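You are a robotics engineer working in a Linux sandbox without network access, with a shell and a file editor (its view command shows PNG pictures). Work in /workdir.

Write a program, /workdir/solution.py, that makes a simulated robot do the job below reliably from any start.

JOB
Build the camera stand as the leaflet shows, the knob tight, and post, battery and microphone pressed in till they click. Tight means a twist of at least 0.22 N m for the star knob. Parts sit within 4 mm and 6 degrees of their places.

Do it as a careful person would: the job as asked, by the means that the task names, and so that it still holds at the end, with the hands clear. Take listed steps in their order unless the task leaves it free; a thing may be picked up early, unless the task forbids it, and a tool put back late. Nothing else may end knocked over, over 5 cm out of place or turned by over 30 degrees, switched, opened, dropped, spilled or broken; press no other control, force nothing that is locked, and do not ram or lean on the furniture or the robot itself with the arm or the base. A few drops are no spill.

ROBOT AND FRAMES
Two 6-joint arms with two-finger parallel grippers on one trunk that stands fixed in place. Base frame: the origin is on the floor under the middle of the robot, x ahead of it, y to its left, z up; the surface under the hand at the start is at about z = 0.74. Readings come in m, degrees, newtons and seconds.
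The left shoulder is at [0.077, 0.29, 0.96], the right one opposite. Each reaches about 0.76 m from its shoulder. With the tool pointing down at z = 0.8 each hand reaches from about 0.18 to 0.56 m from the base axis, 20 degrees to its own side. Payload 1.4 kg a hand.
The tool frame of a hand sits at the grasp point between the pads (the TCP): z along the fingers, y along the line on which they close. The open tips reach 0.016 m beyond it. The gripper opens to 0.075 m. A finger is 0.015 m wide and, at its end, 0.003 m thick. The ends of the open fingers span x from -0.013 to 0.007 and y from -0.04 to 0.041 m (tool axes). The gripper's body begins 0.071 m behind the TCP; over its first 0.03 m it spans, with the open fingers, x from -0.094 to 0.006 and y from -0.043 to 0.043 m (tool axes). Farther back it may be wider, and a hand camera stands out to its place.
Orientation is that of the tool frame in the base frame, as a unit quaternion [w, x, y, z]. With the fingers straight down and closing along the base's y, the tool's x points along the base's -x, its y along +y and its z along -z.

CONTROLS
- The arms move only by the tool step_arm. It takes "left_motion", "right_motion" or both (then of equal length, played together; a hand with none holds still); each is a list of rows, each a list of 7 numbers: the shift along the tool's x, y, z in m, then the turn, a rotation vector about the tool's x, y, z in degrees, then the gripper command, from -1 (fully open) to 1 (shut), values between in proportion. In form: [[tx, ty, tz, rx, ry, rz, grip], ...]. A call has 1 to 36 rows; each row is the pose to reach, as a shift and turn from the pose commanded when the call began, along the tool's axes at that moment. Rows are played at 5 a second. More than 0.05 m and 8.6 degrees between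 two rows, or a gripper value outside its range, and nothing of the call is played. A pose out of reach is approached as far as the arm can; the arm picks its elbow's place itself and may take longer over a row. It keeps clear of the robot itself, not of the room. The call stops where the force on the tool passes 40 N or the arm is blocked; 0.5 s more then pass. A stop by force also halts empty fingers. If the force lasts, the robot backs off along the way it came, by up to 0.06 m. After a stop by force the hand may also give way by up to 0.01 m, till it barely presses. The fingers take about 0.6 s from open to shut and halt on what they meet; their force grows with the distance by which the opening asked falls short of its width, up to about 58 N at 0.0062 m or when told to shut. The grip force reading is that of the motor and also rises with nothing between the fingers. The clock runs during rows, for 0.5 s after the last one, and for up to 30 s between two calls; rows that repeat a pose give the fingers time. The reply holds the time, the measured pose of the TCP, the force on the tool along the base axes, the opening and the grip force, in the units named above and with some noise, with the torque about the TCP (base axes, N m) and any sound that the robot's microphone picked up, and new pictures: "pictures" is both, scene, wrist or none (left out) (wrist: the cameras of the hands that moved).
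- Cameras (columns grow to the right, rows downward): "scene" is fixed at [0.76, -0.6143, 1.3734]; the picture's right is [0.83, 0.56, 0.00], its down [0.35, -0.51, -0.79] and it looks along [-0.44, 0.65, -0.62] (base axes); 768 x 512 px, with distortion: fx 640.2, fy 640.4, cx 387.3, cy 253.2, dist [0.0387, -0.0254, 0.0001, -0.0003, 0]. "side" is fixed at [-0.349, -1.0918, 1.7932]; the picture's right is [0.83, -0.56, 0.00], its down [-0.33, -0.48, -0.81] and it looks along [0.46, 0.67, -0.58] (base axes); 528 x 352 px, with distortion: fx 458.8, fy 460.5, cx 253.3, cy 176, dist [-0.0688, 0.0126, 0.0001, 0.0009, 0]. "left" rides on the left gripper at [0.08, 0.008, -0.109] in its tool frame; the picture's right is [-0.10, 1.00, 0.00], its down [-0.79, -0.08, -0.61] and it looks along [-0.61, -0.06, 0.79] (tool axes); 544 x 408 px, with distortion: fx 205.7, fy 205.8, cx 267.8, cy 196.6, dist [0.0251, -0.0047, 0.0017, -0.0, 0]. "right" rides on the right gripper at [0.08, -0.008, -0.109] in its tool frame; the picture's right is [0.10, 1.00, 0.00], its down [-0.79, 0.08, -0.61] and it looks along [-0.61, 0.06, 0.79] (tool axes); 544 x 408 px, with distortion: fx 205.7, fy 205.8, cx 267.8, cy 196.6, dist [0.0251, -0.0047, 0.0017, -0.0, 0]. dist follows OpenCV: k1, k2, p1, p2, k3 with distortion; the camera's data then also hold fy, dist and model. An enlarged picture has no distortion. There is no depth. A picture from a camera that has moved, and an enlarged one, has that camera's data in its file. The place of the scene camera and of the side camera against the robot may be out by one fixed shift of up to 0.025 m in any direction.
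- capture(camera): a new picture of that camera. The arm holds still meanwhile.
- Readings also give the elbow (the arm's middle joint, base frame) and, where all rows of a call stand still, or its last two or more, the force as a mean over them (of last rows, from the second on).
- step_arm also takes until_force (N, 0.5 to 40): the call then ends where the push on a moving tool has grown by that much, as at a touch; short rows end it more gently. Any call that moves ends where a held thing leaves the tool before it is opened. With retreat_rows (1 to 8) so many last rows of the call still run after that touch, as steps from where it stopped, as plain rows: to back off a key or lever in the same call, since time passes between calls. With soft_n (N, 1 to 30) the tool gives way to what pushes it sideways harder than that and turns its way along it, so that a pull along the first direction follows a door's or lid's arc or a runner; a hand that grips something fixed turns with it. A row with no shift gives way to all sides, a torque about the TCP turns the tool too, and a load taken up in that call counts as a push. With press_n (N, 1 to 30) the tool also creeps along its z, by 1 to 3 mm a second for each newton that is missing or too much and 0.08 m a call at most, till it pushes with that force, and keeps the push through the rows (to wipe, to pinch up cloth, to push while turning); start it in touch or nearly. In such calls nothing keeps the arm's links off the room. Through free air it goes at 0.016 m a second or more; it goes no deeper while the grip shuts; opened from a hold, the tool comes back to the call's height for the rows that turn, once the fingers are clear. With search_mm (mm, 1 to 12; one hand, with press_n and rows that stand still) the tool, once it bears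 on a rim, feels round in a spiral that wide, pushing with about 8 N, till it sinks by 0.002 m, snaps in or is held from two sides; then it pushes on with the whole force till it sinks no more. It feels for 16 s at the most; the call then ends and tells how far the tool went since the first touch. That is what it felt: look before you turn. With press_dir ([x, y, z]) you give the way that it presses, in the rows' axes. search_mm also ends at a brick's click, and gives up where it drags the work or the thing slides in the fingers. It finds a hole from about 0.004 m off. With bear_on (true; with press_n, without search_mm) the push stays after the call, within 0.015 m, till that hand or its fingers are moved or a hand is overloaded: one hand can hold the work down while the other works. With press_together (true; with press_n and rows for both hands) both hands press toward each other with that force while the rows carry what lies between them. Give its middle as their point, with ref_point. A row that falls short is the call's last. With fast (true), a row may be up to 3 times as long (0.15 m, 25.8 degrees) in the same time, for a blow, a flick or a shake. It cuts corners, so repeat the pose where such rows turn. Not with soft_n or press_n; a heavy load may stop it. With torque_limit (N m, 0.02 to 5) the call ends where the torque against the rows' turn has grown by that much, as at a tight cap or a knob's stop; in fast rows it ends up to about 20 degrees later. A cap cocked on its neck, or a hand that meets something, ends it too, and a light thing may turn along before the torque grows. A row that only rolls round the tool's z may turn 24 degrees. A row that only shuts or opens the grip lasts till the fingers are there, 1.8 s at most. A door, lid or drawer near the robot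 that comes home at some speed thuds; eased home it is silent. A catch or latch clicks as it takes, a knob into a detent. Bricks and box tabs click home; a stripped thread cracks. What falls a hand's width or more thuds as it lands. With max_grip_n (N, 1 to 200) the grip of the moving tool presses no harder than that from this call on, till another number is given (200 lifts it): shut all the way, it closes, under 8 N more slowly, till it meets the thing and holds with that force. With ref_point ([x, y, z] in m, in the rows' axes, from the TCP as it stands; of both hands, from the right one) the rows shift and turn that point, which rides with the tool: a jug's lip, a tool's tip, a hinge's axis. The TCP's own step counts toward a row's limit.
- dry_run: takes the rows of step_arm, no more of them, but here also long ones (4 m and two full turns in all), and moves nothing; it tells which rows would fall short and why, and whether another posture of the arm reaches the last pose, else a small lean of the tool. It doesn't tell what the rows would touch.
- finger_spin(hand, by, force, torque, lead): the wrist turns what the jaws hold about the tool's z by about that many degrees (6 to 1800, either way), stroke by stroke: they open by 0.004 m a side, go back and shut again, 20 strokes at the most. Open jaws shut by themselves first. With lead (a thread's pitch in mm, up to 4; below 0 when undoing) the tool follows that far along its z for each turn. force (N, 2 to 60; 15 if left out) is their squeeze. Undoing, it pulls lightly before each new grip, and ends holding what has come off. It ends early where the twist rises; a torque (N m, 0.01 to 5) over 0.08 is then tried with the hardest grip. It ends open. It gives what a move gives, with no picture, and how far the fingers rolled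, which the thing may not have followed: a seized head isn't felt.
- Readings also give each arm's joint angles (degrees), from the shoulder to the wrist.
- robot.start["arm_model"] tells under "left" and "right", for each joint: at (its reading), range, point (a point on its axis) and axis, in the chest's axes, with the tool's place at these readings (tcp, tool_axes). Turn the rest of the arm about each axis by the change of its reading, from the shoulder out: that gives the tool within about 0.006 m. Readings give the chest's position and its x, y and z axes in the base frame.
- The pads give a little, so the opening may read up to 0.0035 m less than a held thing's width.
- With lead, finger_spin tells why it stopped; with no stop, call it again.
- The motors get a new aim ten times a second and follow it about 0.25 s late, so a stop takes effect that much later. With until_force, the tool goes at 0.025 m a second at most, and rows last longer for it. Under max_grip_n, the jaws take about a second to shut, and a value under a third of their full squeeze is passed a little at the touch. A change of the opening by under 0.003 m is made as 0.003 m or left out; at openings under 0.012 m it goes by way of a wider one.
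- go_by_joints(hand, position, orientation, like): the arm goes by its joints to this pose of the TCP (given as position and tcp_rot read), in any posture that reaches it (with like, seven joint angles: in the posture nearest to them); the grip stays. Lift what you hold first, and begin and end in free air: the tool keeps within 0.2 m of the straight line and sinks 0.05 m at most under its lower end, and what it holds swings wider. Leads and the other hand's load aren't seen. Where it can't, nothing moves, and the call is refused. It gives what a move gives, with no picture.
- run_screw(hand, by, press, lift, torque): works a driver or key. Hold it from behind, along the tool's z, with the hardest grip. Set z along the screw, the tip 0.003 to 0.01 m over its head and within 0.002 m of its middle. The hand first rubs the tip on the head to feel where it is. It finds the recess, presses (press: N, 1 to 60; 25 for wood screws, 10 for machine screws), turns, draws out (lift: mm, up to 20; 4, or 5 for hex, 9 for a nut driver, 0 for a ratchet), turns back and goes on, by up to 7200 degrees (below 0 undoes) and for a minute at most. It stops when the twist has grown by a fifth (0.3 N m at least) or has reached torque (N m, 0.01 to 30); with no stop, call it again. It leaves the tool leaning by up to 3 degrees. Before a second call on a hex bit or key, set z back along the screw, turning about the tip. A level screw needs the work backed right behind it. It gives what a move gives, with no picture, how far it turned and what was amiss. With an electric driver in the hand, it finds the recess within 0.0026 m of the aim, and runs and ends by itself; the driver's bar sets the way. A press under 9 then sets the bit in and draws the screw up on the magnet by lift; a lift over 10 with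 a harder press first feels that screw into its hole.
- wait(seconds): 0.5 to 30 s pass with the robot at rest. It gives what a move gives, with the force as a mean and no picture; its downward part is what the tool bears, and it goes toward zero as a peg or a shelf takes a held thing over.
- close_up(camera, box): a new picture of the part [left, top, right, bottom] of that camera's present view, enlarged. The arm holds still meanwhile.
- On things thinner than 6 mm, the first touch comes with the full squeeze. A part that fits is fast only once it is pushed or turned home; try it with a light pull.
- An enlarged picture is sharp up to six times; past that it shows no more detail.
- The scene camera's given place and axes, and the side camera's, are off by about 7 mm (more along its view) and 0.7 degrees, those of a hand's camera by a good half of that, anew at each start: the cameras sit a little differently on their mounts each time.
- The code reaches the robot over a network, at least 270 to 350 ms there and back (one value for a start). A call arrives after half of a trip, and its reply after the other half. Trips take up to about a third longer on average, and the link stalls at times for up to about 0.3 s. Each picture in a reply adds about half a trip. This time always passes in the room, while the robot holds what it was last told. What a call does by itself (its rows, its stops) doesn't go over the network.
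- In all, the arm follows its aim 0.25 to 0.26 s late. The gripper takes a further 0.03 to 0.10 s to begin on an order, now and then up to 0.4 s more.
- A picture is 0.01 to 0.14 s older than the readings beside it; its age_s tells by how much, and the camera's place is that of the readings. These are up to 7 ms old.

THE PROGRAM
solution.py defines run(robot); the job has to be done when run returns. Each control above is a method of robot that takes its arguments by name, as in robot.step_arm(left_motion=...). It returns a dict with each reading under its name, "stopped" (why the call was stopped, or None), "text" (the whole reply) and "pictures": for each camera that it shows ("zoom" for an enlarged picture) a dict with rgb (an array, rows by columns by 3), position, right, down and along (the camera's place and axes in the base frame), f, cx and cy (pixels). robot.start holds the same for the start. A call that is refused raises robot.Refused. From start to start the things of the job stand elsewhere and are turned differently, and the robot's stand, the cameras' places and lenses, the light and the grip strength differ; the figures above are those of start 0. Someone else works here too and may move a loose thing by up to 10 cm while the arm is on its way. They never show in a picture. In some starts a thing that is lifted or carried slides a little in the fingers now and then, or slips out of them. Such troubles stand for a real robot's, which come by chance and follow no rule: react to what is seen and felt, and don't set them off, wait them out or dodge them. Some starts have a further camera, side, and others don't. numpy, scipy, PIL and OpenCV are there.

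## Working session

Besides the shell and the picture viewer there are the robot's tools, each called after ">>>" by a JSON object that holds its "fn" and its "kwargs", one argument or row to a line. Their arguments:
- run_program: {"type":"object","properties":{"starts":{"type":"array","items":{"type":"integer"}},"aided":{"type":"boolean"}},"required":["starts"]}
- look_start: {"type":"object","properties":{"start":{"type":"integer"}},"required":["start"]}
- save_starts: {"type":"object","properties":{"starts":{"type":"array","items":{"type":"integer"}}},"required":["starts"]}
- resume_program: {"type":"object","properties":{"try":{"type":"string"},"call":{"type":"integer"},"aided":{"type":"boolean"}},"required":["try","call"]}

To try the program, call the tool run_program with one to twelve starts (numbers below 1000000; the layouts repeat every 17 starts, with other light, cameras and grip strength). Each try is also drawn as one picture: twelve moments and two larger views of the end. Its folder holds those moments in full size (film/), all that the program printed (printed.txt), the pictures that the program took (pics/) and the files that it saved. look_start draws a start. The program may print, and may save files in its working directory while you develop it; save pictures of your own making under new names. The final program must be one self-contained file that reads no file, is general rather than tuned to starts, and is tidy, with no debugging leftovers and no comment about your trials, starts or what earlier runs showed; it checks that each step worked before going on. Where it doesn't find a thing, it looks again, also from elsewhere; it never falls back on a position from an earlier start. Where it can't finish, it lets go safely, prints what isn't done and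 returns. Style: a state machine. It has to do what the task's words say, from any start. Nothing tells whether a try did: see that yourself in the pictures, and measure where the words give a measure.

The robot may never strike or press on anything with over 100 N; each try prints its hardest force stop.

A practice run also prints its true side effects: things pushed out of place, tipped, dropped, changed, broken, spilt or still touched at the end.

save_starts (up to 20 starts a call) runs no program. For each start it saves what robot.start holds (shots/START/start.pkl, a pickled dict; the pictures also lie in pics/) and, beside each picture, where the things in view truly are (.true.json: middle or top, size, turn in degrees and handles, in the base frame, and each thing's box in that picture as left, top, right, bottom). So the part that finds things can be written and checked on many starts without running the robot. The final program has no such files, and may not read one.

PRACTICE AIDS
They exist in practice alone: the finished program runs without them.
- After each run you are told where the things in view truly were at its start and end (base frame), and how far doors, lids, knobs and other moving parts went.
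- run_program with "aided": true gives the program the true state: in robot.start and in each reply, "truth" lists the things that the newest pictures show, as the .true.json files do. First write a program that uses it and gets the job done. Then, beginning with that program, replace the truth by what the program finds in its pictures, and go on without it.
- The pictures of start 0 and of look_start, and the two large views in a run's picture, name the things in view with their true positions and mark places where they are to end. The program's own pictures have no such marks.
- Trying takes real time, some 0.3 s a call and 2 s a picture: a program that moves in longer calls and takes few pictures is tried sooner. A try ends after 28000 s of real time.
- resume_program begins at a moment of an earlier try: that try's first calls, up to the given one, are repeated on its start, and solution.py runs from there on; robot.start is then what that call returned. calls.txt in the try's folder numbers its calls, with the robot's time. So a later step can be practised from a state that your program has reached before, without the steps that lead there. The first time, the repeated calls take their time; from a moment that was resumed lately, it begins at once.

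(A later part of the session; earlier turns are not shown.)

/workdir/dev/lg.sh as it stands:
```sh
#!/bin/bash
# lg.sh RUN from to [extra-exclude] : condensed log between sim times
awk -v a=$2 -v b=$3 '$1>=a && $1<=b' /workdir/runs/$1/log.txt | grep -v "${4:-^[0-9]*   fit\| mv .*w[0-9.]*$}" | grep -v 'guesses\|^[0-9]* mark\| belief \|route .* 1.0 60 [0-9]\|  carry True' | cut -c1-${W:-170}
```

```bash
cd /workdir/dev; cat src/e_belief.py; sed -n '/^class Match/,/^class Overhead/p' src/d_view.py
```

```text
# ------------------------------------------------------------------ belief

SETTLED = (0.03, 0.03, 0.03, 0.02, 0.02, 0.02)
BACKLASH = 0.13 * DEG
WANDER = np.radians([0.08, 0.1, 0.15, 0.2, 0.15, 0.15])


def gravity_torques(side, q):
    T, points, axes = chain(side, q)
    links = [(1, 1.3, (points[1] + points[2]) / 2), (2, 1.0, (points[2] + points[3]) / 2),
             (3, 0.45, (points[3] + points[4]) / 2), (4, 0.4, points[4]), (5, 0.7, points[4] + 0.08 * T[:3, 2])]
    torques = np.zeros(6)
    for last, mass, middle in links:
        lever = middle - points[:last + 1]
        torques[:last + 1] += 9.81 * mass * (lever[:, 0] * axes[:last + 1, 1] - lever[:, 1] * axes[:last + 1, 0])
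    return torques


def about(T, point, covariance):
    """A covariance given in the base's axes about a point, as one of the twist of the frame T."""
    A = adjoint(inv(T) @ shift(*point))
    return A @ covariance @ A.T


class Belief:
    """Where cameras, hands and parts truly are: a Kalman filter over a tree of frames.

    A hand's frame follows from its joint readings and their errors (offset, sag and a wandering rest).
    Every other frame has a pose in its parent, which is None for the room.
    """

    def __init__(self):
        self.covariance = np.zeros((0, 0))
        self.slot, self.value, self.parent = {}, {}, {}
        self.joints, self.play, self.lost, self.sightings = {}, {}, set(), []

    def __contains__(self, name):
        return name in self.value and name not in self.lost and self.root(name) not in self.lost

    def put(self, name, parent, value, covariance):
        if name not in self.slot:
            self.slot[name] = slice(len(self.covariance), len(self.covariance) + len(covariance))
            self.covariance = np.pad(self.covariance, (0, len(covariance)))
        at = self.slot[name]
        self.covariance[at], self.covariance[:, at] = 0, 0
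        self.covariance[at, at] = covariance
        self.value[name], self.parent[name] = value, parent
        self.lost.discard(name)
        self.sightings = []

    def add_arm(self, side, q):
        self.put(side + " base", None, shift(*shoulder(side)), spread(8, 4, 3, 0.5, 0.6, 0.3))
        errors = np.radians([0] * 6 + [0, 0.06, -0.04, 0.3, 0.3, 0] + [0] * 6)
        sigmas = np.r_[np.radians([0.8, 0.9, 1.1, 2.6, 1.6, 2.6, 0, 0.06, 0.15, 0.4, 0.7, 0.5]), WANDER]
        self.put(side, side + " base", errors, np.diag(sigmas ** 2))
        self.joints[side], self.play[side] = q, 0.0

    def snapshot(self):
        return deepcopy(vars(self))

    def restore(self, snapshot):
        vars(self).update(snapshot)

    def forget(self, name):
        """Marks a part as lost; its last pose stays as a hint."""
        self.attach(name, None)
        self.lost.add(name)

    def loosen(self, name, covariance):
        self.covariance[self.slot[name], self.slot[name]] += covariance

    def reconsider(self, name, covariance):
        """Allows that a frame has shifted unseen; what was clearly seen of it since the last move still holds."""
        self.loosen(name, covariance)
        for eye, thing, *measurement in self.sightings:
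            if name in (thing, self.root(thing)):
                self.observe(eye, thing, *measurement)

    def note_joints(self, side, q):
        """New readings; the wandering error fades and grows anew with the way travelled."""
        change = q - self.joints[side]
        self.play[side] = np.clip(self.play[side] - change[0], -BACKLASH, BACKLASH)
        self.joints[side], self.sightings = q, []
        kept = np.exp(-norm(change) / 0.6)
        at = slice(self.slot[side].stop - 6, self.slot[side].stop)
        self.value[side][12:] *= kept
        self.covariance[at] *= kept
        self.covariance[:, at] *= kept
        self.covariance[at, at] += np.diag((1 - kept ** 2) * WANDER ** 2 + (0.01 * DEG) ** 2)

    def joint_error(self, side, q):
        offset, sag, wander = self.value[side].reshape(3, 6)
        return offset + sag * gravity_torques(side, q) + wander + np.eye(6)[0] * self.play[side]

    def mounting(self, side):
        return self.value[side + " base"] @ shift(*-shoulder(side))

    def where(self, name):
        if name is None:
            return np.eye(4)
        if name in SIDE:
            q = self.joints[name]
            return self.mounting(name) @ tool_pose(name, q + self.joint_error(name, q))
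        return self.where(self.parent[name]) @ self.value[name]

    def slope(self, name):
        """The frame's own twist per unit of each state."""
        J = np.zeros((6, len(self.covariance)))
        if name in SIDE:
            q = self.joints[name] + self.joint_error(name, self.joints[name])
            T = tool_pose(name, q)
            turning = adjoint(pose(T[:3, :3].T)) @ jacobian(name, q)
            J[:, self.slot[name]] = np.hstack([turning, turning * gravity_torques(name, q), turning])
            J[:, self.slot[name + " base"]] = adjoint(inv(T) @ shift(*shoulder(name)))
        elif name is not None:
            J = adjoint(inv(self.value[name])) @ self.slope(self.parent[name])
            J[:, self.slot[name]] += np.eye(6)
        return J

    def between(self, a, b):
        """The pose of b in a, and its slope."""
        T = inv(self.where(a)) @ self.where(b)
        return T, self.slope(b) - adjoint(inv(T)) @ self.slope(a)

    def doubt(self, a, b):
        """The pose of b in a, and its covariance."""
        T, J = self.between(a, b)
        return T, J @ self.covariance @ J.T

    def observe(self, a, b, measured, covariance, extra=np.zeros(6)):
        """Takes in a measurement of b in a: the pose `measured`, moved on by the twist `extra`."""
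        before, step = dict(self.value), np.zeros(len(self.covariance))
        for _ in range(3):
            T, J = self.between(a, b)
            gain = np.linalg.solve(J @ self.covariance @ J.T + covariance, J @ self.covariance).T
            step = gain @ (untwist(inv(T) @ measured) + extra + J @ step)
            for name, value in before.items():
                change = step[self.slot[name]]
                self.value[name] = value + change if name in SIDE else value @ twist(change)
        keep = np.eye(len(step)) - gain @ J
        self.covariance = keep @ self.covariance @ keep.T + gain @ covariance @ gain.T

    def transform(self, name, rows):
        F = np.eye(len(self.covariance))
        F[self.slot[name]] = rows
        self.covariance = F @ self.covariance @ F.T
        self.sightings = []

    def attach(self, name, parent):
        """Hands a frame over to another parent, leaving it where it is."""
        self.value[name], J = self.between(parent, name)
        self.parent[name] = parent
        self.transform(name, J)

    def relabel(self, name, symmetry):
        """Takes an equivalent pose of a symmetric part as its pose."""
        self.value[name] = self.value[name] @ symmetry
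        self.transform(name, adjoint(inv(symmetry)) @ np.eye(len(self.covariance))[self.slot[name]])

    def root(self, name):
        """The hand that carries this part, or the lowest part of the pile that it belongs to."""
        while name not in SIDE and self.parent[name] is not None:
            name = self.parent[name]
        return name
class Match:
    """Fits a shape's edges to a picture. Poses are those of the shape in the camera's frame."""

    def __init__(self, view, shape, blockers=(), tint=None, accent=None):
        self.view, self.shape, self.blockers, self.tint, self.accent = view, shape, blockers, tint, accent
        self.padded, self.possible, self.in_sight = {}, 1, 0

    def unblocked(self, points):
        """Which of the points, given in the camera's frame, are in the picture with no other thing before them."""
        seen = self.view.inside(self.view.project(points)) & (points[:, 2] > 0.02)
        for shape, back, margin in self.blockers:
            if seen.any():
                seen[seen] = ~shape.hides(back[:3, 3], apply(back, points[seen]), margin)
        return seen

    def tint_share(self, T):
        """How much of the shape's picture has the thing's colour."""
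        points = apply(T, self.shape.inner)
        pixels = self.view.project(points[self.unblocked(points)])
        return float(self.view.at(self.view.tint_map(self.tint), pixels).mean()) if len(pixels) > 3 else 1.0

    def shows_accent(self, T):
        if self.accent is None:
            return False
        spots, tint = self.accent
        points = apply(T, spots)
        pixels = self.view.project(points[self.unblocked(points)])
        near = cv2.dilate(self.view.tint_map(tint), np.ones((3, 3)))
        return len(pixels) > 1 and self.view.at(near, pixels).mean() > 0.4

    def samples(self, T, most=500):
        """The edge points in sight, their pixels and normals, and which are outlines."""
        points, along, is_outline, seen = self.shape.contour(inv(T)[:3, 3])
        self.possible = max(int(seen.sum()), 1)
        placed = apply(T, points)
        pixels = self.view.project(placed)
        seen[seen] = self.unblocked(placed[seen])
        self.in_sight = int(seen.sum())
        keep = np.flatnonzero(seen)
        if len(keep) > most:
            keep = keep[np.linspace(0, len(keep) - 1, most).astype(int)]
        ahead = self.view.project(placed[keep] + 1e-4 * along[keep] @ T[:3, :3].T)
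        normals = unit(ahead - pixels[keep])[:, ::-1] * [1, -1]
        return points[keep], pixels[keep], normals, is_outline[keep]

    def slopes(self, T, points, normals):
        """Pixels along each normal per unit of the shape's twist."""
        placed = apply(T, points)
        depth = placed[:, 2:]
        g = self.view.f / depth * np.c_[normals, -(normals * placed[:, :2] / depth).sum(1)] @ T[:3, :3]
        return np.c_[g, np.cross(points, g)]

    def level_for(self, T, pixel_size):
        """The coarsest level at which a pixel covers no more than pixel_size on the shape."""
        per_metre = self.view.f / max(apply(T, self.shape.middle)[2], 0.05)
        return int(np.clip(np.floor(np.log2(pixel_size * per_metre)), 0, 4))

    def slide(self, T, level, reach):
        """The best shift of the shape across the picture, within reach pixels: its merit and the pose."""
        points, pixels, normals, is_outline = self.samples(T, 160)
        if len(points) < 12:
            return -1.0, T
        r = int(np.ceil(reach / 2 ** level))
        if (level, r) not in self.padded:
            tinted = self.tint and np.pad(self.view.tint_map(self.tint)[::2 ** level, ::2 ** level], r + 1)
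            edges = np.pad(self.view.edge_map(level), ((0, 0), (r + 1,) * 2, (r + 1,) * 2))
            self.padded = {(level, r): (edges, tinted)}
        padded, tinted = self.padded[level, r]
        cells = np.round(pixels / 2 ** level).astype(int) + 1
        total = np.zeros((2 * r + 1, 2 * r + 1), np.float32)
        for (u, v), b, twice in zip(cells, direction_bins(normals), is_outline):
            total += padded[b, v:v + 2 * r + 1, u:u + 2 * r + 1] * np.float32(1 + twice)
        grid = np.arange(-r, r + 1) / max(r, 1)
        total = total / (len(points) + is_outline.sum() + 10) - 0.04 * (grid[:, None] ** 2 + grid ** 2)
        if self.tint:
            inner = self.view.project(apply(T, self.shape.inner[::len(self.shape.inner) // 24 + 1]))
            cells = np.round(inner[self.view.inside(inner, 2 ** level)] / 2 ** level).astype(int) + 1
            for u, v in cells:
                total += 0.25 / len(cells) * tinted[v:v + 2 * r + 1, u:u + 2 * r + 1]
        v, u = np.unravel_index(total.argmax(), total.shape)
        middle = apply(T, points.mean(0))
        seen_at = self.view.project(middle) + np.array([u - r, v - r]) * 2 ** level
        return float(total[v, u]), shift(*(self.view.ray(seen_at) * middle[2] - middle)) @ T

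    def refine(self, T, expected, covariance, coarsest, finest):
        """Draws the pose T onto the edges, held toward the expected pose by its covariance.

        A seventh unknown lets the outline swell or shrink a little, as blur and bevels make it do.
        """
        stiffness = np.linalg.inv(covariance)
        information = pull = None
        for level in [*range(coarsest, finest - 1, -1), finest]:
            for reach in (3, 2):
                points, pixels, normals, is_outline = self.samples(T)
                if len(points) < 12:
                    return None
                offset, clear = self.view.edges_near(pixels, normals, level, reach)
                per_mm = self.view.f * MM / apply(T, points)[:, 2]
                swelling = is_outline * np.hypot(0.25 * 2 ** level, 0.07 * per_mm)
                J = np.c_[self.slopes(T, points, normals), swelling]
                scatter = np.hypot(0.45 * 2 ** level, per_mm * np.where(is_outline, 0.08, 0.22))
                weight = clear / scatter ** 2 * min(0.4, 16 / max(clear.sum(), 1))
                drift, step = untwist(inv(expected) @ T), np.zeros(7)
                for width in (4, 3, 2, 2):
                    w = weight / (1 + ((offset - J @ step) / (width * scatter)) ** 2) ** 2
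                    H, g = J.T @ (w[:, None] * J), J.T @ (w * offset)
                    coupling = H[6, :6] / (H[6, 6] + 1)
                    information, pull = H[:6, :6] - np.outer(H[6, :6], coupling), g[:6] - coupling * g[6]
                    step[:6] = np.linalg.solve(information + stiffness, pull - stiffness @ drift)
                    step[6] = g[6] / (H[6, 6] + 1) - coupling @ step[:6]
                T = T @ twist(step[:6])
        hits = clear * np.exp(-0.5 * ((offset - J @ step) / (1.5 * scatter)) ** 2)
        share = 1.0 + is_outline
        drift = untwist(inv(expected) @ T)
        return Fit(T, information, pull - information @ step[:6], float((hits * share).sum() / share.sum()),
                   self.in_sight / self.possible, float(np.sqrt(drift @ stiffness @ drift)), self.in_sight)

    def locate(self, expected, covariance):
        """The best fit within what the covariance allows."""
        middle = self.shape.middle
        placed = apply(expected, middle)
        if placed[2] < 0.03:
            return None
        across = np.vstack([self.slopes(expected, middle[None], n[None]) for n in np.eye(2)])
        doubt = across @ covariance @ across.T
        reach = min(3 * np.sqrt(np.linalg.eigvalsh(doubt)[-1]), 0.3 * self.view.size[0])
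        level = self.level_for(expected, np.clip(self.shape.radius / 14, 1.4 * MM, 2.6 * MM))
        finest = self.level_for(expected, 0.3 * MM)
        rest = covariance - covariance @ across.T @ np.linalg.solve(doubt, across @ covariance)
        pixel = 2 ** level * placed[2] / self.view.f
        starts = [expected @ twist(d) for d in self.variations(expected, rest, pixel)]
        if len(starts) > 1 or reach > 1.5 * 2 ** level:
            ranked = sorted((self.slide(T, level, reach) for T in starts), key=lambda r: -r[0])
            starts = []
            for merit, T in ranked:
                if merit > 0.7 * ranked[0][0] and len(starts) < 3 and all(
                        np.abs(self.view.project(apply(T, self.shape.corners))
                               - self.view.project(apply(S, self.shape.corners))).max() > 3 * 2 ** level
                        for S in starts):
                    starts.append(T)
        fits = [self.refine(T, expected, covariance, level, finest) for T in starts]
        return max((f for f in fits if f), key=lambda f: f.score - 0.003 * f.surprise ** 2, default=None)

    def variations(self, T, covariance, pixel):
        """Twists that cover the covariance in steps which deform the shape's picture by some three pixels."""
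        corners = self.shape.corners[::3]
        J = np.vstack([self.slopes(T, corners, np.tile(n, (len(corners), 1))) for n in np.eye(2)])
        J *= apply(T, self.shape.middle)[2] / self.view.f / pixel / np.sqrt(len(corners))
        values, vectors = np.linalg.eigh(covariance)
        root = vectors * np.sqrt(np.maximum(values, 0))
        _, effects, ways = np.linalg.svd(J @ root, full_matrices=False)
        grid = np.zeros((1, 6))
        for k, effect in enumerate(effects[:4]):
            count = int(min(effect + 0.3, 5))
            steps = np.arange(-count, count + 1) * max(2.5 / max(effect, 1e-9), 0.5)
            grid = (grid[:, None] + steps[:, None] * ways[k]).reshape(-1, 6)
        return grid[np.argsort((grid ** 2).sum(1))[:45]] @ root.T


class Fit:
    """A fitted pose, with the information and the remaining pull of the edges on its twist."""

    def __init__(self, T, information, pull, score, share_seen, surprise, count):
        self.pose, self.information, self.pull = T, information, pull
        self.score, self.share_seen, self.surprise, self.count = score, share_seen, surprise, count

    def covariance(self):
        return np.linalg.inv(self.information + np.linalg.inv(spread(200, 200, 200, 100, 100, 100)))


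class Overhead:
```

```bash
cd /workdir; W=200 dev/lg.sh 028_start86 100 226 'belief|mark' | grep -E '==|block|plan|route|gone|mv' | head -60; echo; W=200 dev/lg.sh 028_start96 773 860 'belief|mark' | head -70
```

```text
100     mv l 18 [433.7 144.9 908.9] lead [-0.09 -0.    0.06  0.61 -0.13 -0.11] F [-1.1  0.4 -0.1] w15.6 heard: snap
100 == release post call 60
105 == check_seat post call 65
105 == next_step post call 65
105   fit 50 scene block BAD s0.07 n298 seen1.00 sur0.3 tint0.54 c0.00 [ 0.1  0.  -0. ] [0. 0. 0.] 
105   fit 51 scene block BAD s0.05 n298 seen1.00 sur0.8 tint0.50 c0.00 [ 0.1 -0.   0.2] [-0.  -0.1  0.1] 
105   fit 52 right block BAD s0.23 n192 seen0.62 sur5.1 tint1.00 c0.00 [-1.6 -2.  -6.1] [-0.4  0.2 -0. ] 
105   fit 53 left block BAD s0.08 n315 seen1.00 sur2.2 tint0.62 c0.00 [-0.2 -0.  -1.7] [-0.2  0.2  0.1] 
105   shifted block block
105   fit 54 side block OK  s0.76 n204 seen0.65 sur4.7 tint0.85 c0.00 [-12.4 -24.7  -1.2] [-0.1 -0.1 -6.1] 
105 == look_ahead lamp call 70
105 == choose lamp call 70
105 plan lamp 0 False ('left', 5.45, 0.03, [2.0, 0.0, 19.0], 'skew', 0, 'tilt', 23, [0.43, 0.3])
105 == approach lamp call 70
133 == grasp lamp call 81
137 == carry lamp call 83
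137 plan lamp 0 False ('left', 4.7, 0.03, [1.0, -0.0, 19.0], 'skew', 0, 'tilt', 23, [0.43, 0.3])
151   fit 63 left block OK  s0.68 n43 seen0.17 sur2.1 tint1.00 c0.00 [-4.4 -6.1 -0.7] [-0.1  0.1 -0.3] 
151 == set_down lamp call 88
163 == next_step lamp call 96
163   fit 68 scene block OK  s0.50 n190 seen0.64 sur0.3 tint0.96 c0.00 [-0.2  0.  -0.1] [-0.   0.  -0.1] 
163 == look_ahead lamp call 97
163 == choose lamp call 97
163 plan lamp 0 False ('left', 0.81, 0.03, [-2.0, 0.0, 23.0], 'skew', 0, 'tilt', 7, None)
163 == approach lamp call 97
170   fit 69 left block OK  s0.67 n169 seen0.54 sur0.8 tint1.00 c0.00 [-0.1  0.2 -0.2] [-0.1  0.  -0.2] 
180 == grasp lamp call 106
184 == carry lamp call 108
184 plan lamp 0 False ('left', 0.31, 0.03, [-2.0, -0.0, 23.0], 'skew', 0, 'tilt', 7, None)
192 == align lamp call 112
198 == insert lamp call 117
213 == lower lamp call 119
220 == release lamp call 120
225 == check_seat lamp call 125
225 == next_step lamp call 125
225   fit 83 scene block OK  s0.70 n299 seen1.00 sur0.4 tint0.97 c0.00 [-0.1  0.1  0.1] [ 0.  0. -0.] 
225 == look_ahead spacer call 126
225 == choose spacer call 126
225 plan spacer 0 False ('left', 0.47, 0.028, [-2.0, 0.0, 22.0], 'skew', 0, 'tilt', 7, None)
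225 == approach spacer call 126

773 turned 44 2280 [0.25 0.4  0.59] [ 2.53 -1.19  2.43]
776 == check_knob knob call 373
778   fit 172 right arm OK  s0.77 n321 seen0.50 sur0.9 tint0.99 c0.00 [-1.4 -0.5 -1. ] [-0.   0.2  0.7] 
778   fit 172 right knob OK  s0.76 n112 seen0.90 sur1.2 tint0.95 c0.00 [0.2 0.3 0.7] [-0.1 -0.1 -1.2] 
778   fit 172 right lamp OK  s0.67 n239 seen0.41 sur0.5 tint0.79 c0.00 [-0.6  0.   0.3] [ 0.1 -0.   0.5] 
778   fit 173 scene arm OK  s0.80 n473 seen0.77 sur1.5 tint1.00 c0.00 [-0.3 -0.2 -0.5] [-0.2  0.   0.1] 
778   fit 173 scene knob OK  s0.82 n110 seen0.78 sur0.3 tint1.00 c0.00 [-0.  -0.   0.1] [ 0.  -0.  -0.2] 
778   fit 173 scene lamp OK  s0.61 n281 seen0.49 sur1.4 tint0.86 c0.00 [ 0.2 -0.1 -0.4] [-0.2  0.4  0.1] 
778 knob height -1.0391344497639836
778 == next_step knob call 376
778   fit 174 scene plate OK  s0.73 n518 seen0.62 sur0.6 tint1.00 c0.00 [-0.1  0.   0.1] [ 0.  0. -0.] 
778   fit 174 scene block OK  s0.71 n267 seen0.85 sur0.9 tint1.00 c0.00 [-0.1  0.   0.2] [-0. -0.  0.] 
778 == look_ahead camera call 377
778 == choose camera call 377
778 plan camera 0 False ('right', 0.47, 0.056, [0.0, 3.0, 62.0], 'skew', 0, 'tilt', 15, None)
778 == approach camera call 377
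786   fit 175 right plate OK  s0.66 n578 seen0.80 sur0.4 tint0.96 c0.00 [ 0.2 -0.5 -0. ] [-0.  -0.1  0. ] 
786   fit 175 right block OK  s0.86 n33 seen0.11 sur0.8 tint1.00 c0.00 [-0.6  0.1  0.2] [ 0.  -0.   0.1] 
786   fit 176 right camera BAD s0.05 n400 seen1.00 sur0.6 tint0.95 c0.00 [ 0.2 -0.4  0.5] [-0. -0. -0.] 
786   fit 177 scene camera BAD s0.02 n296 seen0.66 sur0.4 tint0.53 c0.00 [-0.1 -0.1  0. ] [ 0.  0. -0.] 
786   fit 178 side camera BAD s0.06 n458 seen0.99 sur2.0 tint0.73 c0.00 [-4.5  3.9  2.3] [-0.1 -0.2 -0. ] 
786 !! MISHAP the camera is not where it was
786 == recover camera call 383
793 == next_step camera call 385
793   fit 179 scene plate OK  s0.65 n267 seen0.32 sur0.4 tint1.00 c0.00 [-0.1  0.1 -0.1] [ 0. -0. -0.] 
793   fit 179 scene block OK  s0.51 n267 seen0.85 sur0.5 tint0.91 c0.00 [-0.1  0.   0.1] [-0. -0.  0.] 
793 == search camera call 386
793   fit 180 scene plate OK  s0.66 n268 seen0.32 sur0.3 tint1.00 c0.00 [-0.1  0.1 -0. ] [ 0. -0. -0.] 
793   fit 180 scene block OK  s0.51 n267 seen0.85 sur0.3 tint0.91 c0.00 [-0.  0.  0.] [-0. -0.  0.] 
793   fit 180 scene camera BAD s0.32 n370 seen0.82 sur1.5 tint0.97 c0.00 [ 3.9 -5.3 -0. ] [ 0.   0.1 -1.1] judge
793   fit 180 scene camera BAD s0.25 n159 seen0.36 sur1.8 tint0.90 c0.00 [ 4.3  6.9 -0. ] [ 0.   0.  -1.6] judge
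793   fit 180 scene camera BAD s0.20 n432 seen1.00 sur1.3 tint0.91 c0.00 [-3.  -3.4  0. ] [0. 0. 5.] judge
793   fit 180 scene camera BAD s0.11 n166 seen0.37 sur1.9 tint0.84 c0.00 [ 3.1  5.6 -0. ] [ 0.   0.1 -7.7] judge
793   fit 181 scene camera BAD s0.30 n372 seen0.83 sur1.6 tint0.96 c0.00 [ 4.4 -5.5  0.1] [ 0.1  0.  -1.1] judge
793   fit 182 scene camera BAD s0.22 n182 seen0.42 sur1.4 tint0.87 c0.00 [2.4 5.  0. ] [-0.  -0.  -3.3] judge
793   fit 180 scene camera BAD s0.32 n370 seen0.82 sur1.5 tint0.97 c0.00 [ 3.9 -5.3 -0. ] [ 0.   0.1 -1.1] judge
793   fit 180 scene camera BAD s0.15 n450 seen1.00 sur0.5 tint0.94 c0.00 [ 0.9 -1.5 -0. ] [-0.  -0.  -1.2] judge
793   fit 180 scene camera BAD s0.25 n159 seen0.36 sur1.8 tint0.90 c0.00 [ 4.4  6.9 -0. ] [ 0.   0.  -1.6] judge
793   fit 180 scene camera BAD s0.20 n467 seen1.00 sur0.4 tint0.76 c0.00 [-0.7  1.4  0. ] [-0.  0.  1.] judge
793   fit 183 scene camera BAD s0.29 n372 seen0.83 sur1.6 tint0.96 c0.00 [ 4.4 -5.5  0.1] [ 0.1  0.  -1.2] judge
793   fit 184 scene camera BAD s0.13 n450 seen1.00 sur1.1 tint0.94 c0.00 [ 4.3 -2.5 -0.1] [-0.  -0.   0.1] judge
793   fit 180 scene camera OK  s0.55 n330 seen0.78 sur4.1 tint0.81 c0.00 [-9.6 20.9  6.3] [-6.6 14.1 -2.4] judge
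793   fit 180 scene camera OK  s0.50 n292 seen0.68 sur1.7 tint0.97 c0.00 [9.7 3.4 0.7] [ 6.1 -2.6 -6.5] judge
793   fit 180 scene camera OK  s0.60 n155 seen0.51 sur1.3 tint0.99 c0.00 [ 2.4 -4.6 -4.3] [ 0.1  0.9 -1. ] judge
793   fit 180 scene camera BAD s0.28 n467 seen1.00 sur4.4 tint0.98 c0.00 [-1.1 25.6  5. ] [-1.9 15.1  9.7] judge
793   fit 180 scene camera BAD s0.15 n301 seen0.95 sur2.3 tint0.88 c0.00 [-11.8  -2.4   0.5] [ 4.5 -9.6  3.5] judge
793   fit 180 scene camera OK  s0.50 n329 seen0.77 sur4.1 tint0.81 c0.00 [-10.9  18.8   7.2] [-8.7 13.  -1.9] judge
793   fit 180 scene camera OK  s0.62 n310 seen0.77 sur2.8 tint0.81 c0.00 [-12.2   4.3   1.5] [-1.  16.2  3.2] judge
793   fit 180 scene camera OK  s0.42 n331 seen0.78 sur3.9 tint0.88 c0.00 [-12.   20.4   4.3] [ 6.8  8.9 12.7] judge
793   fit 180 scene camera OK  s0.73 n356 seen0.75 sur3.3 tint0.74 c0.00 [-11.5  11.4   4.1] [-2.2 16.6 -5.2] judge
793   fit 180 scene camera OK  s0.43 n330 seen0.78 sur2.8 tint0.89 c0.00 [-16.3   2.3   1.1] [ 4.4  8.8 12.7] judge
793   fit 185 scene camera OK  s0.71 n298 seen0.72 sur2.5 tint0.67 c0.00 [-0.2  3.8  3.2] [-3.  16.6  0.5] judge
793   fit 185 scene camera OK  s0.71 n287 seen0.71 sur2.4 tint0.67 c0.00 [-0.2  1.8  2.6] [-2.5 16.6 -0.1] judge
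793   fit 185 scene camera BAD s0.27 n247 seen0.63 sur4.2 tint0.97 c0.00 [ 11.6 -14.6  -6. ] [ 6.8 20.7 -1.2] judge
793   fit 185 scene camera BAD s0.29 n260 seen0.57 sur3.4 tint0.93 c0.00 [ 10.  -10.5  -4.5] [ 2.3 16.9 -9.6] judge
793   fit 185 scene camera BAD s0.20 n349 seen0.77 sur2.4 tint0.95 c0.00 [12.3 -3.3 -0.7] [-8.7  7.9  3.1] judge
793   fit 185 scene camera OK  s0.72 n352 seen0.74 sur2.4 tint0.68 c0.00 [1.1 0.6 1.5] [-0.9 16.8  0.3] judge
793   fit 185 scene camera OK  s0.43 n234 seen0.78 sur2.9 tint0.97 c0.00 [ 7.8 -7.8 -2.7] [-0.7 17.   0.6] judge
793   fit 185 scene camera OK  s0.48 n182 seen0.58 sur2.7 tint0.73 c0.00 [ 9.2 -2.7 -1.8] [ 2.  17.2  0.3] judge
793   fit 185 scene camera OK  s0.48 n182 seen0.59 sur2.7 tint0.76 c0.00 [ 7.6 -1.6 -1.6] [ 3.1 17.5 -0.6] judge
793   fit 185 scene camera BAD s0.21 n315 seen0.68 sur2.3 tint0.97 c0.00 [2.6 5.6 1.7] [ 0.3 14.2  2.8] judge
793   fit 185 scene camera OK  s0.71 n287 seen0.71 sur2.4 tint0.67 c0.00 [-0.2  1.8  2.6] [-2.5 16.6 -0.1] judge
793   fit 185 scene camera BAD s0.37 n165 seen0.64 sur2.6 tint0.98 c0.00 [ 0.7 -2.  -1. ] [ 4.8 17.2 -1.1] judge
793   fit 185 scene camera OK  s0.52 n191 seen0.63 sur4.0 tint0.96 c0.00 [ 12.6 -16.7  -1.4] [ 8.1 17.8 -1.3] judge
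793   fit 185 scene camera OK  s0.50 n173 seen0.57 sur3.7 tint1.00 c0.00 [  7.2 -16.5  -1.8] [ 5.  17.5 -0.8] judge
793   fit 186 right camera BAD s0.13 n76 seen0.24 sur2.3 tint0.65 c0.00 [ 4.3 -6.5  5.5] [-2.4 -0.5  0.6] 
793   fit 187 left camera BAD s0.14 n241 seen0.80 sur5.0 tint0.86 c0.00 [13.  -0.5 12.7] [ 0.3 -1.2  0.4] 
793   fit 188 side camera BAD s0.17 n166 seen0.52 sur1.7 tint0.77 c0.00 [  1.4 -14.2   4.8] [-0.5 -0.   0.1] 
793 verdicts camera 0.72 [None, False, False] up [-0.96  0.01 -0.29]
793 == next_step camera call 395
```

```bash
cd /workdir; W=200 dev/lg.sh 028_start89 900 960 'belief|mark' | head -40
```

```text
906   fit 182 right plate OK  s0.65 n434 seen0.55 sur0.6 tint0.80 c0.00 [-0.6 -0.1 -0.2] [-0.1  0.1  0. ] 
906   fit 183 right battery OK  s0.92 n145 seen1.00 sur0.6 tint0.84 c0.00 [-0.1  0.1  0.4] [ 0.1 -0.1 -0. ] 
906   fit 184 scene battery OK  s0.67 n138 seen0.78 sur0.7 tint0.84 c0.00 [ 0.1 -0.1 -0. ] [ 0.  0. -0.] 
910   fit 185 right battery OK  s0.92 n145 seen1.00 sur0.7 tint0.77 c0.00 [-0.4 -0.1  0.2] [ 0. -0.  0.] 
916   fit 186 right battery OK  s0.90 n145 seen1.00 sur1.2 tint0.77 c0.00 [ 0.3 -0.4  0.5] [ 0.  -0.1  0. ] 
916 pick miss [ 1.52  0.97 -0.02] [-0.09  0.1  -0.07]
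916 == grasp battery call 430
918 grasped 0.041 0.042
920 == carry battery call 432
920   fit 187 right battery OK  s0.88 n111 seen0.77 sur1.2 tint0.80 c0.00 [-0.6 -0.1  1. ] [-1.1  3.2 -0.3] 
920   fit 188 scene battery OK  s0.65 n68 seen0.38 sur2.6 tint1.00 c0.00 [ 0.2 -0.3 -1. ] [ 1.3 -0.4  1.4] 
920 plan battery 0 False ('right', 0.47, 0.042, [0.0, 4.0, 29.0], 'skew', 0, 'tilt', 7, None)
927   fit 189 right plate OK  s0.69 n435 seen0.57 sur0.2 tint1.00 c0.00 [ 0.  -0.3  0. ] [-0. -0.  0.] 
927   fit 189 right block OK  s0.67 n298 seen0.94 sur0.6 tint1.00 c0.00 [-0.5  0.1 -0.6] [-0.   0.   0.1] 
927 == align battery call 436
927   fit 190 right battery OK  s0.77 n111 seen0.77 sur1.3 tint0.77 c0.00 [-0.3 -0.   0.2] [-0.1  0.5 -0.2] 
927   fit 190 right camera OK  s0.69 n186 seen0.47 sur1.1 tint0.98 c0.00 [-0.3  0.5  0.1] [ 0.1  0.1 -0. ] 
927   fit 191 scene battery OK  s0.74 n56 seen0.32 sur0.8 tint1.00 c0.00 [ 0.2 -0.2 -0.1] [ 0.  -0.2  0.1] 
927   fit 191 scene camera OK  s0.63 n178 seen0.40 sur1.7 tint1.00 c0.00 [-0.1  0.   0.2] [-0.2  0.1  0.1] 
927 misplaced [ 1.19 -0.54 15.56] [ -0.05   0.63 179.77] sigma [0.11 0.12 0.18] [True, True] [True, True]
927 !! MISHAP out of reach
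927 == recover battery call 438
932 == carry battery call 440
932   fit 192 right battery OK  s0.78 n111 seen0.77 sur1.0 tint0.77 c0.00 [-0.1  0.   0.1] [ 0.   0.3 -0. ] 
932   fit 193 scene battery OK  s0.74 n57 seen0.32 sur1.1 tint1.00 c0.00 [-0.  -0.3  0. ] [ 0.  -0.1  0.1] 
932 plan battery 0 False ('right', 0.47, 0.042, [0.0, 4.0, 29.0], 'skew', 0, 'tilt', 10, None)
936   fit 194 right plate OK  s0.68 n414 seen0.55 sur0.7 tint1.00 c0.00 [ 0.3 -0.2  0.1] [-0.  -0.1  0. ] 
936   fit 194 right block OK  s0.67 n293 seen0.92 sur0.3 tint1.00 c0.00 [-0.  -0.1 -0.1] [ 0.  0. -0.] 
936 == align battery call 444
936   fit 195 right battery OK  s0.78 n111 seen0.77 sur0.8 tint0.77 c0.00 [-0.  0.  0.] [-0.   0.2 -0. ] 
936   fit 195 right camera OK  s0.69 n188 seen0.47 sur1.0 tint0.98 c0.00 [-0.2 -0.1  0. ] [ 0.1  0.  -0. ] 
936   fit 196 scene battery OK  s0.72 n56 seen0.32 sur1.0 tint1.00 c0.00 [ 0.1 -0.   0.1] [ 0.1 -0.1  0.1] 
936   fit 196 scene camera OK  s0.64 n179 seen0.40 sur1.1 tint0.99 c0.00 [-0.  -0.   0.2] [-0.1  0.1  0.1] 
936 misplaced [ 1.55  0.08 15.91] [ 0.05 -0.02 -0.22] sigma [0.1  0.11 0.16] [True, True] [True, True]
942   fit 197 right battery OK  s0.81 n111 seen0.77 sur0.8 tint0.77 c0.00 [-0.1 -0.   0.1] [ 0.   0.1 -0. ] 
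942   fit 197 right camera OK  s0.69 n161 seen0.40 sur1.7 tint0.99 c0.00 [ 0.2 -0.6  0.2] [-0.  -0.  -0.1] 
942   fit 198 scene battery OK  s0.65 n55 seen0.31 sur0.8 tint1.00 c0.00 [-0.1 -0.   0.2] [-0.  -0.1  0. ] 
942   fit 198 scene camera OK  s0.67 n164 seen0.37 sur1.3 tint0.99 c0.00 [-0.   0.   0.1] [-0.1  0.1  0. ] 
942 misplaced [-0.51 -0.27 10.31] [0.12 0.09 0.01] sigma [0.08 0.1  0.14] [True, True] [True, True]
942 == insert battery call 449
```

```bash
cd /workdir; cat dev/src/c_parts.py
```

```text
# --------------------------------------------------- the parts, measured in mm

def plate_shape():
    s = Shape(3)
    s.box(0, 0, 200, 140, 0, 12, 3.0)
    grid = rectangle(23, -12, 85.3, 85.3)
    for k in range(4):
        s.edge((*grid[k], 12.2), (*grid[k - 1], 12.2), Z, Z)
    s.step = 1.5
    s.frame(-75, 0, (38, 38), (24.8, 24.8), 12, 40, 0.5)
    s.rod(78, 50, 11, 12, 31.5)
    s.circle(78, 50, 3.2, 31.5, (-1, 0), (0, 1))
    return s.done()


def block_shape():
    s = Shape(3)
    s.frame(0, 32.5, (52, 65), (28, 28), 0, 34, ends=(1,))
    s.box(0, -32.5, 52, 65, 0, 28, ends=(1,))
    s.outline(rectangle(0, 0, 52, 130), 0, 1, 1.0, ends=(0,))
    s.outline(rectangle(0, -32.5, 8.8, 8.8)[::-1], 27, 28, 0.3, ends=(1,))
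    return s.done()


def post_shape():
    s = Shape()
    s.box(0, 0, 24, 24, 0, 100)
    s.box(0, 0, 16, 16, 100, 166)
    s.step = 1
    s.turned(0, 0, [(3.8, 166), (3.8, 177.5), (2, 180)], (0, 2))
    return s.done()


def spacer_shape():
    s = Shape(1.5)
    s.frame(0, 0, (28, 28), (16.7, 16.7), 0, 28)
    return s.done()


def hub_and_bar(end):
    s = Shape(1.5)
    s.frame(0, 0, (30, 30), (16.7, 16.7), 0, 20)
    s.step = 2
    for y in (-1, 1):
        for z, normal in ((0, -Z), (11.6, Z)):
            s.edge((16, 8 * y, z), (end - 1, 8 * y, z), y * Y, normal, 1.0)
    s.block((15, end), (-8, 8), (0, 11.6))
    return s


def lamp_shape():
    s = hub_and_bar(65)
    for radius, out in ((45, 1), (27, -1)):
        s.circle(110, 0, radius - 0.4 * out, 11, (out, 0), (0, 1))
        s.circle(110, 0, radius - 0.4 * out, 0.4, (out, 0), (0, -1))
    for k in range(12):
        s.solid([(110 + r * np.cos(a), r * np.sin(a), z)
                 for a in (k * np.pi / 6, (k + 1) * np.pi / 6) for r in (28.2, 44.6) for z in (0, 11)])
    return s.done()


def arm_shape():
    s = hub_and_bar(77)
    s.frame(110.5, 0, (66, 56), (58.2, 48.1), 0, 18)
    s.outline(rectangle(110.5, 0, 48, 39.5)[::-1], 2, 3, 0.3, ends=(1,))
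    for g in (-0.5, 0.5):
        s.block((110.5 + 48 * g, 110.5 + 58.2 * g), (-24, 24), (0, 3))
        s.block((81.5, 139.5), (39.5 * g, 48 * g), (0, 3))
    return s.done()


def knob_shape():
    s = Shape(1.5)
    s.rod(0, 0, 11.5, 0, 14.5, rims=(0,))
    star = [(20, 17.9, 16, 17.9)[k % 4] * rz(k * np.pi / 12)[:2, 0] for k in range(24)]
    s.outline(star, 14.5, 26, 0, uprights=False)
    for k in range(6):
        R = rz(k * np.pi / 3)
        s.edge(R @ [20, 0, 15.5], R @ [20, 0, 25], R @ rz(0.7) @ X, R @ rz(-0.7) @ X)
        lobe = [(0, 0)] + [star[(4 * k + j) % 24] for j in (-2, 0, 2)]
        s.solid([(x, y, z) for x, y in lobe for z in (14.5, 26)])
    return s.done()


def camera_shape():
    s = Shape()
    s.rod(0, 0, 17.7, 0, 22, rims=(0,))
    s.box(0, 0, 56, 46, 22, 73, 1.5)
    s.frame(0, 0, (50, 40), (43, 33), 73, 80, 0.6)
    return s.done()


def battery_shape():
    s = Shape(1.5)
    s.box(0, 0, 42, 32, 0, 20, 1.3)
    return s.done()


def microphone_shape():
    s = Shape(1.5)
    s.turned(0, 0, [(1.2, 0), (3, 1.5), (3, 18)], (0,))
    s.turned(0, 0, [(7.9, 18), (7.9, 62.5), (6, 66)], (0,))
    s.turned(0, 0, [(7.5, 66), (12.7, 71.5), (12.7, 84), (11, 93), (5, 98)], (0, 4), (1, 2, 3))
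    return s.done()


class Part:
    """A thing of the kit. Lengths are given in mm and kept in m.

    tint: red over green and blue over green, then the least and most brightness, as logarithms against the table.
    ups: which of its directions point up when it rests on the table; the first is how it is laid out.
    turns, flips: its shape looks the same after 1/turns of a turn about z, and (flips) upside down.
    grips: (place, line of closing, width, drawback); a drawback of 3 or more serves only to fetch the part.
    host, seat: what it is mounted on, and where. It meets its close fit `tight` above the seat, and is free
    of the host `clear` above it. play: how it may sit in its seat (sideways, in height, leaning, turned).
    mark: (middle, half width, half height) of a face with print or a display.
    accent: some points of another colour, and its tint.
    """

    def __init__(self, shape, tint, mass=0.0, ups=(Z,), turns=1, flips=False, grips=(), host=None, seat=(0, 0, 0),
                 tight=0.0, clear=0.0, play=(0.3, 0.4, 1.5, 1.0), clicks=False, mark=None, accent=None):
        self.shape, self.tint, self.mass, self.host, self.clicks = shape, tint, mass, host, clicks
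        self.stands_out = np.hypot(*tint[:2]) > 0.2 or tint[3] < -0.3
        self.seat, self.tight, self.clear = shift(*np.array(seat) * MM), tight * MM, clear * MM
        self.play = spread(play[0], play[0], play[1], play[2], play[2], play[3])
        self.mark = None if mark is None else np.array(mark, float) * MM
        self.accent = accent and (np.array(accent[0]) * MM, accent[1])
        self.turns = [pose(rz(2 * np.pi * k / turns)) for k in range(turns)]
        self.flip = shift(*shape.middle) @ pose(rx(np.pi)) @ shift(*-shape.middle)
        self.likenesses = self.turns + [self.flip @ S for S in self.turns] * flips
        self.goals = [S for S in self.likenesses if mark is None or norm(apply(S, self.mark[0]) - self.mark[0]) < MM]
        self.grips = [(np.array(at) * MM, np.array(line, float), width * MM, cost) for at, line, width, cost in grips]
        self.rests = [self.resting(up) for up in ups]
        self.skin = self.surface_points()

    def resting(self, up):
        """Its pose on a table at height 0 with this direction up, and its centre of mass over the origin."""
        R = Rotation.align_vectors([Z, X], [unit(up), np.cross(Y + 0.01 * Z, up)], [1, 1e-6])[0].as_matrix()
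        T = pose(R, -R @ self.shape.centre)
        return shift(z=-apply(T, self.shape.corners)[:, 2].min()) @ T

    def laid(self, rest, T):
        """A resting pose, turned and shifted on its floor to be nearest to the pose T."""
        rest = pose(rz(yaw_of(T @ inv(rest)))) @ rest
        rest[:2, 3] += (apply(T, self.shape.centre) - apply(rest, self.shape.centre))[:2]
        return rest

    def dropped(self, T, floor):
        """Where it rests if it falls straight down from the pose T."""
        rest = max((rest @ S for rest in self.rests for S in self.likenesses), key=lambda S: S[2, :3] @ T[2, :3])
        return self.laid(shift(z=floor) @ rest, T)

    def tumbled(self, T):
        """The resting poses on the same spot as T that differ from it by quarter turns, and may look much like it."""
        place = np.r_[apply(T, self.shape.centre)[:2], apply(T, self.shape.corners)[:, 2].min()]
        level_axis = T[:3, np.argmin(np.abs(T[2, :3]))]
        return [pose(rz(np.arctan2(level_axis[1], level_axis[0]) + turn), place) @ rest
                for rest in self.rests for turn in np.arange(0, self.period(rest) - 0.01, np.pi / 2)]

    def period(self, rest):
        """The turn about the upright after which it looks the same in this resting pose."""
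        return 2 * np.pi / (len(self.turns) if abs(rest[2, 2]) > 0.9 else 1)

    def surface_points(self):
        """Points on its edges and through its body, some 7 mm apart."""
        low, high = self.shape.corners.min(0), self.shape.corners.max(0)
        grid = np.stack(np.meshgrid(*[np.arange(a + 3 * MM, b, 9 * MM) for a, b in zip(low, high)]), -1).reshape(-1, 3)
        points = np.vstack([self.shape.corners, self.shape.point, grid[self.shape.distance(grid) < 0]])
        return points[np.unique(np.floor(points / (7 * MM)), axis=0, return_index=True)[1]]


BAR_GRIPS = [((0, 0, 11), Y, 30, 0), ((0, 0, 15), Y, 30, 0.2), ((29, 0, 6), Y, 16, 0.4), ((50, 0, 6), Y, 16, 1.0),
             ((0, 0, 17), X, 30, 1.0), ((0, 0, 19), X, 30, 1.3)]
RING_GRIPS = [(110 * X + 36 * rz(a)[:, 0] + 6 * Z, rz(a)[:, 0], 18, 3) for a in np.arange(-6, 7) * np.pi / 8]
TRAY_GRIPS = [((110, 0, 10), Y, 56, 3), ((110, 0, 15), X, 66, 4)]
PARTS = {
    "plate": Part(plate_shape(), (-0.04, 0.06, -3.0, -0.45)),
    "block": Part(block_shape(), (0.19, -0.27, -1.4, 0.3)),
    "post": Part(
        post_shape(), (-0.02, 0.03, -1.2, 0.4), 0.12, (X, Z), turns=4,
        host="plate", seat=(-75, 0, 12), tight=28, clear=28, play=(0.15, 0.3, 0.2, 0.7), clicks=True,
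        grips=[((0, 0, 125), Y, 16, 0), ((0, 0, 150), Y, 16, 0.3), ((0, 0, 80), Y, 24, 0.2)]),
    "lamp": Part(
        lamp_shape(), (-0.01, 0.02, -0.4, 1.0), 0.06, (Z, (-0.06, 0, -1)),
        host="post", seat=(0, 0, 100), tight=66, clear=80,
        grips=BAR_GRIPS + RING_GRIPS),
    "spacer": Part(
        spacer_shape(), (0.17, -0.85, -1.8, 0.3), 0.02, (Z, X), turns=4, flips=True,
        host="post", seat=(0, 0, 120), tight=46, clear=60,
        grips=[((0, 0, 14), Y, 28, 0), ((0, 0, 19), Y, 28, 0.15)]),
    "arm": Part(
        arm_shape(), (-0.25, 0.35, -2.5, -0.3), 0.05, (Z, (-0.02, 0, -1), (0.14, 1, 0), (0.14, -1, 0)),
        host="post", seat=(0, 0, 148), tight=18, clear=32,
        grips=BAR_GRIPS + TRAY_GRIPS),
    "knob": Part(
        knob_shape(), (0.82, -0.04, -2.0, 0.0), 0.02, (Z, (0, 1, 0.43), (0, 1, -0.12), -Z), turns=6,
        host="post", seat=(0, 0, 168), tight=12, clear=12, play=(0.3, 8, 0.7, 90),
        grips=[((0, 0, 20), Y, 38.5, 0), ((0, 0, 20), X, 40, 3), ((0, 0, 6), X, 23, 3)]),
    "camera": Part(
        camera_shape(), (-0.03, 0.07, -2.2, 0.1), 0.12, (Z, X, Y, -Z), turns=2,
        host="arm", seat=(110.5, 0, -19), tight=15, clear=37, play=(0.7, 0.6, 0.7, 1.3),
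        grips=[((0, 0, 55), Y, 46, 0), ((0, 0, 55), X, 56, 0.1)],
        mark=((0, -23, 47.5), (23, 0, 0), (0, 0, 21))),
    "battery": Part(
        battery_shape(), (-0.38, -0.16, -1.9, 0.0), 0.05, (Z, X, Y), turns=2, flips=True,
        host="camera", seat=(0, 0, 73), tight=7, clear=7, clicks=True,
        grips=[((0, 0, z), *across, (z - 13) / 15) for z in (13, 15.5, 18) for across in ((Y, 32), (X, 42))],
        mark=((0, 0, 20), (17, 0, 0), (0, 12, 0))),
    "microphone": Part(
        microphone_shape(), (-0.02, 0.04, -3.0, -0.45), 0.03, ((1, 0, 0.075),), turns=24,
        host="plate", seat=(78, 50, 13.5), tight=18, clear=18, play=(0.3, 1, 1, 90), clicks=True,
        grips=[((0, 0, 40), Y, 16, 0), ((0, 0, 48), Y, 16, 0.1), ((0, 0, 78), Y, 25, 0.6)],
        accent=([(0, 0, 4), (0, 0, 8), (0, 0, 12), (0, 0, 15)], (0.22, -0.57, -1.9, 0.6))),
}
TABLE_TINT = (0.0, 0.0, -0.75, 1.5)
STEPS = ["post", "lamp", "spacer", "arm", "knob", "camera", "battery", "microphone"]
POST_IN_BLOCK, PLATE_TOP = shift(0, 32.5 * MM, 8 * MM), 12 * MM


# ------------------------------------------------------- the robot's own shape

FULL_OPENING = 0.075
# A finger's sections: z, back and front x, thickness at the back and at the front.
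FINGER = [(15, -6, 7, 2.5, 2.7), (0, -17.3, 7, 3, 5.5), (-12, -25, 7, 3, 7.6), (-48, -56, 7.2, 4, 22.5),
          (-69, -94, 7.2, 6, 27)]


def add_finger(s, sign, gap):
    def at(x, y, z):
        return x, sign * (y + gap), z
    s.edge(at(7, 0.3, 13.6), at(7, 1.9, 13.6), X, Z - 0.9 * X, count=8)
    s.edge(at(6.7, 3, 14), at(6.8, 7.6, -12.1), X, sign * Y - X, count=25)
    s.edge(at(6.8, 7.6, -12.1), at(7.2, 23.3, -50.5), X, sign * Y - X, count=30)
    back = [at(-6.7, 0, 12), at(-17.3, 0, 0), at(-30, 0, -20), at(-44, 0, -40)]
    for a, b in zip(back, back[1:]):
        s.edge(a, b, -sign * Y, -X, count=12)
    for pair in zip(FINGER, FINGER[1:]):
        s.solid([at(x, y, z) for z, x0, x1, y0, y1 in pair for x, y in ((x1, 0), (x1, y1), (x0, 0), (x0, y0))])
    return s


def hand_shape():
    s = Shape()
    s.block((-94, 10), (-48, 48), (-101, -66))
    s.rod(-44, 0, 34, -215, -101)
    s.block((-96, -70), (-20, 20), (-128, -101))
    return s.done()


def rod_shape(radius, length):
    s = Shape()
    s.rod(0, 0, radius, -radius / 2, length + radius / 2)
    return s.done()


def finger_balls():
    """Balls (x, y, z, radius) that fill a shut finger on the +y side."""
    levels, balls = np.array(FINGER[::-1]), []
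    for z in (14.5, 10, 5, 0, -6, -13, -21, -30, -40, -51, -62):
        x0, x1, y0, y1 = (np.interp(z, levels[:, 0], levels[:, k]) for k in range(1, 5))
        for t in np.linspace(0, 1, int((x1 - x0) / (5 + y1 / 3)) + 2):
            radius = (y0 + t * (y1 - y0)) / 2
            balls.append((x0 + radius + t * (x1 - x0 - 2 * radius), radius, z, radius))
    return np.array(balls) * MM


OPEN_FINGERS = add_finger(add_finger(Shape(), -1, 37.5), 1, 37.5).done()
FINGERS = {sign: add_finger(Shape(), sign, 0).done() for sign in (-1, 1)}
HAND, LINK, WRIST, STALK = hand_shape(), rod_shape(38, 260), rod_shape(48, 74), rod_shape(16, 105)
FINGER_BALLS = finger_balls()
HAND_BALLS = np.array([(x, y, -85, 16) for x in (-80, -55, -30, -8) for y in (-32, 0, 32)]
                      + [(x, y, z, 6) for x, z in ((-89, -58), (-75, -58), (-89, -76), (-45, -76), (1, -76))
                         for y in (-40, -20, 0, 20, 40)]
                      + [(-44, 0, z, 32) for z in (-112, -140, -168, -195)] + [(-82, 0, -112, 20)]
                      + [(x, 0, -113, 10) for x in (5, 25, 45, 62)] + [(87, y, -117, 17) for y in (-9, 9)]) * MM
```

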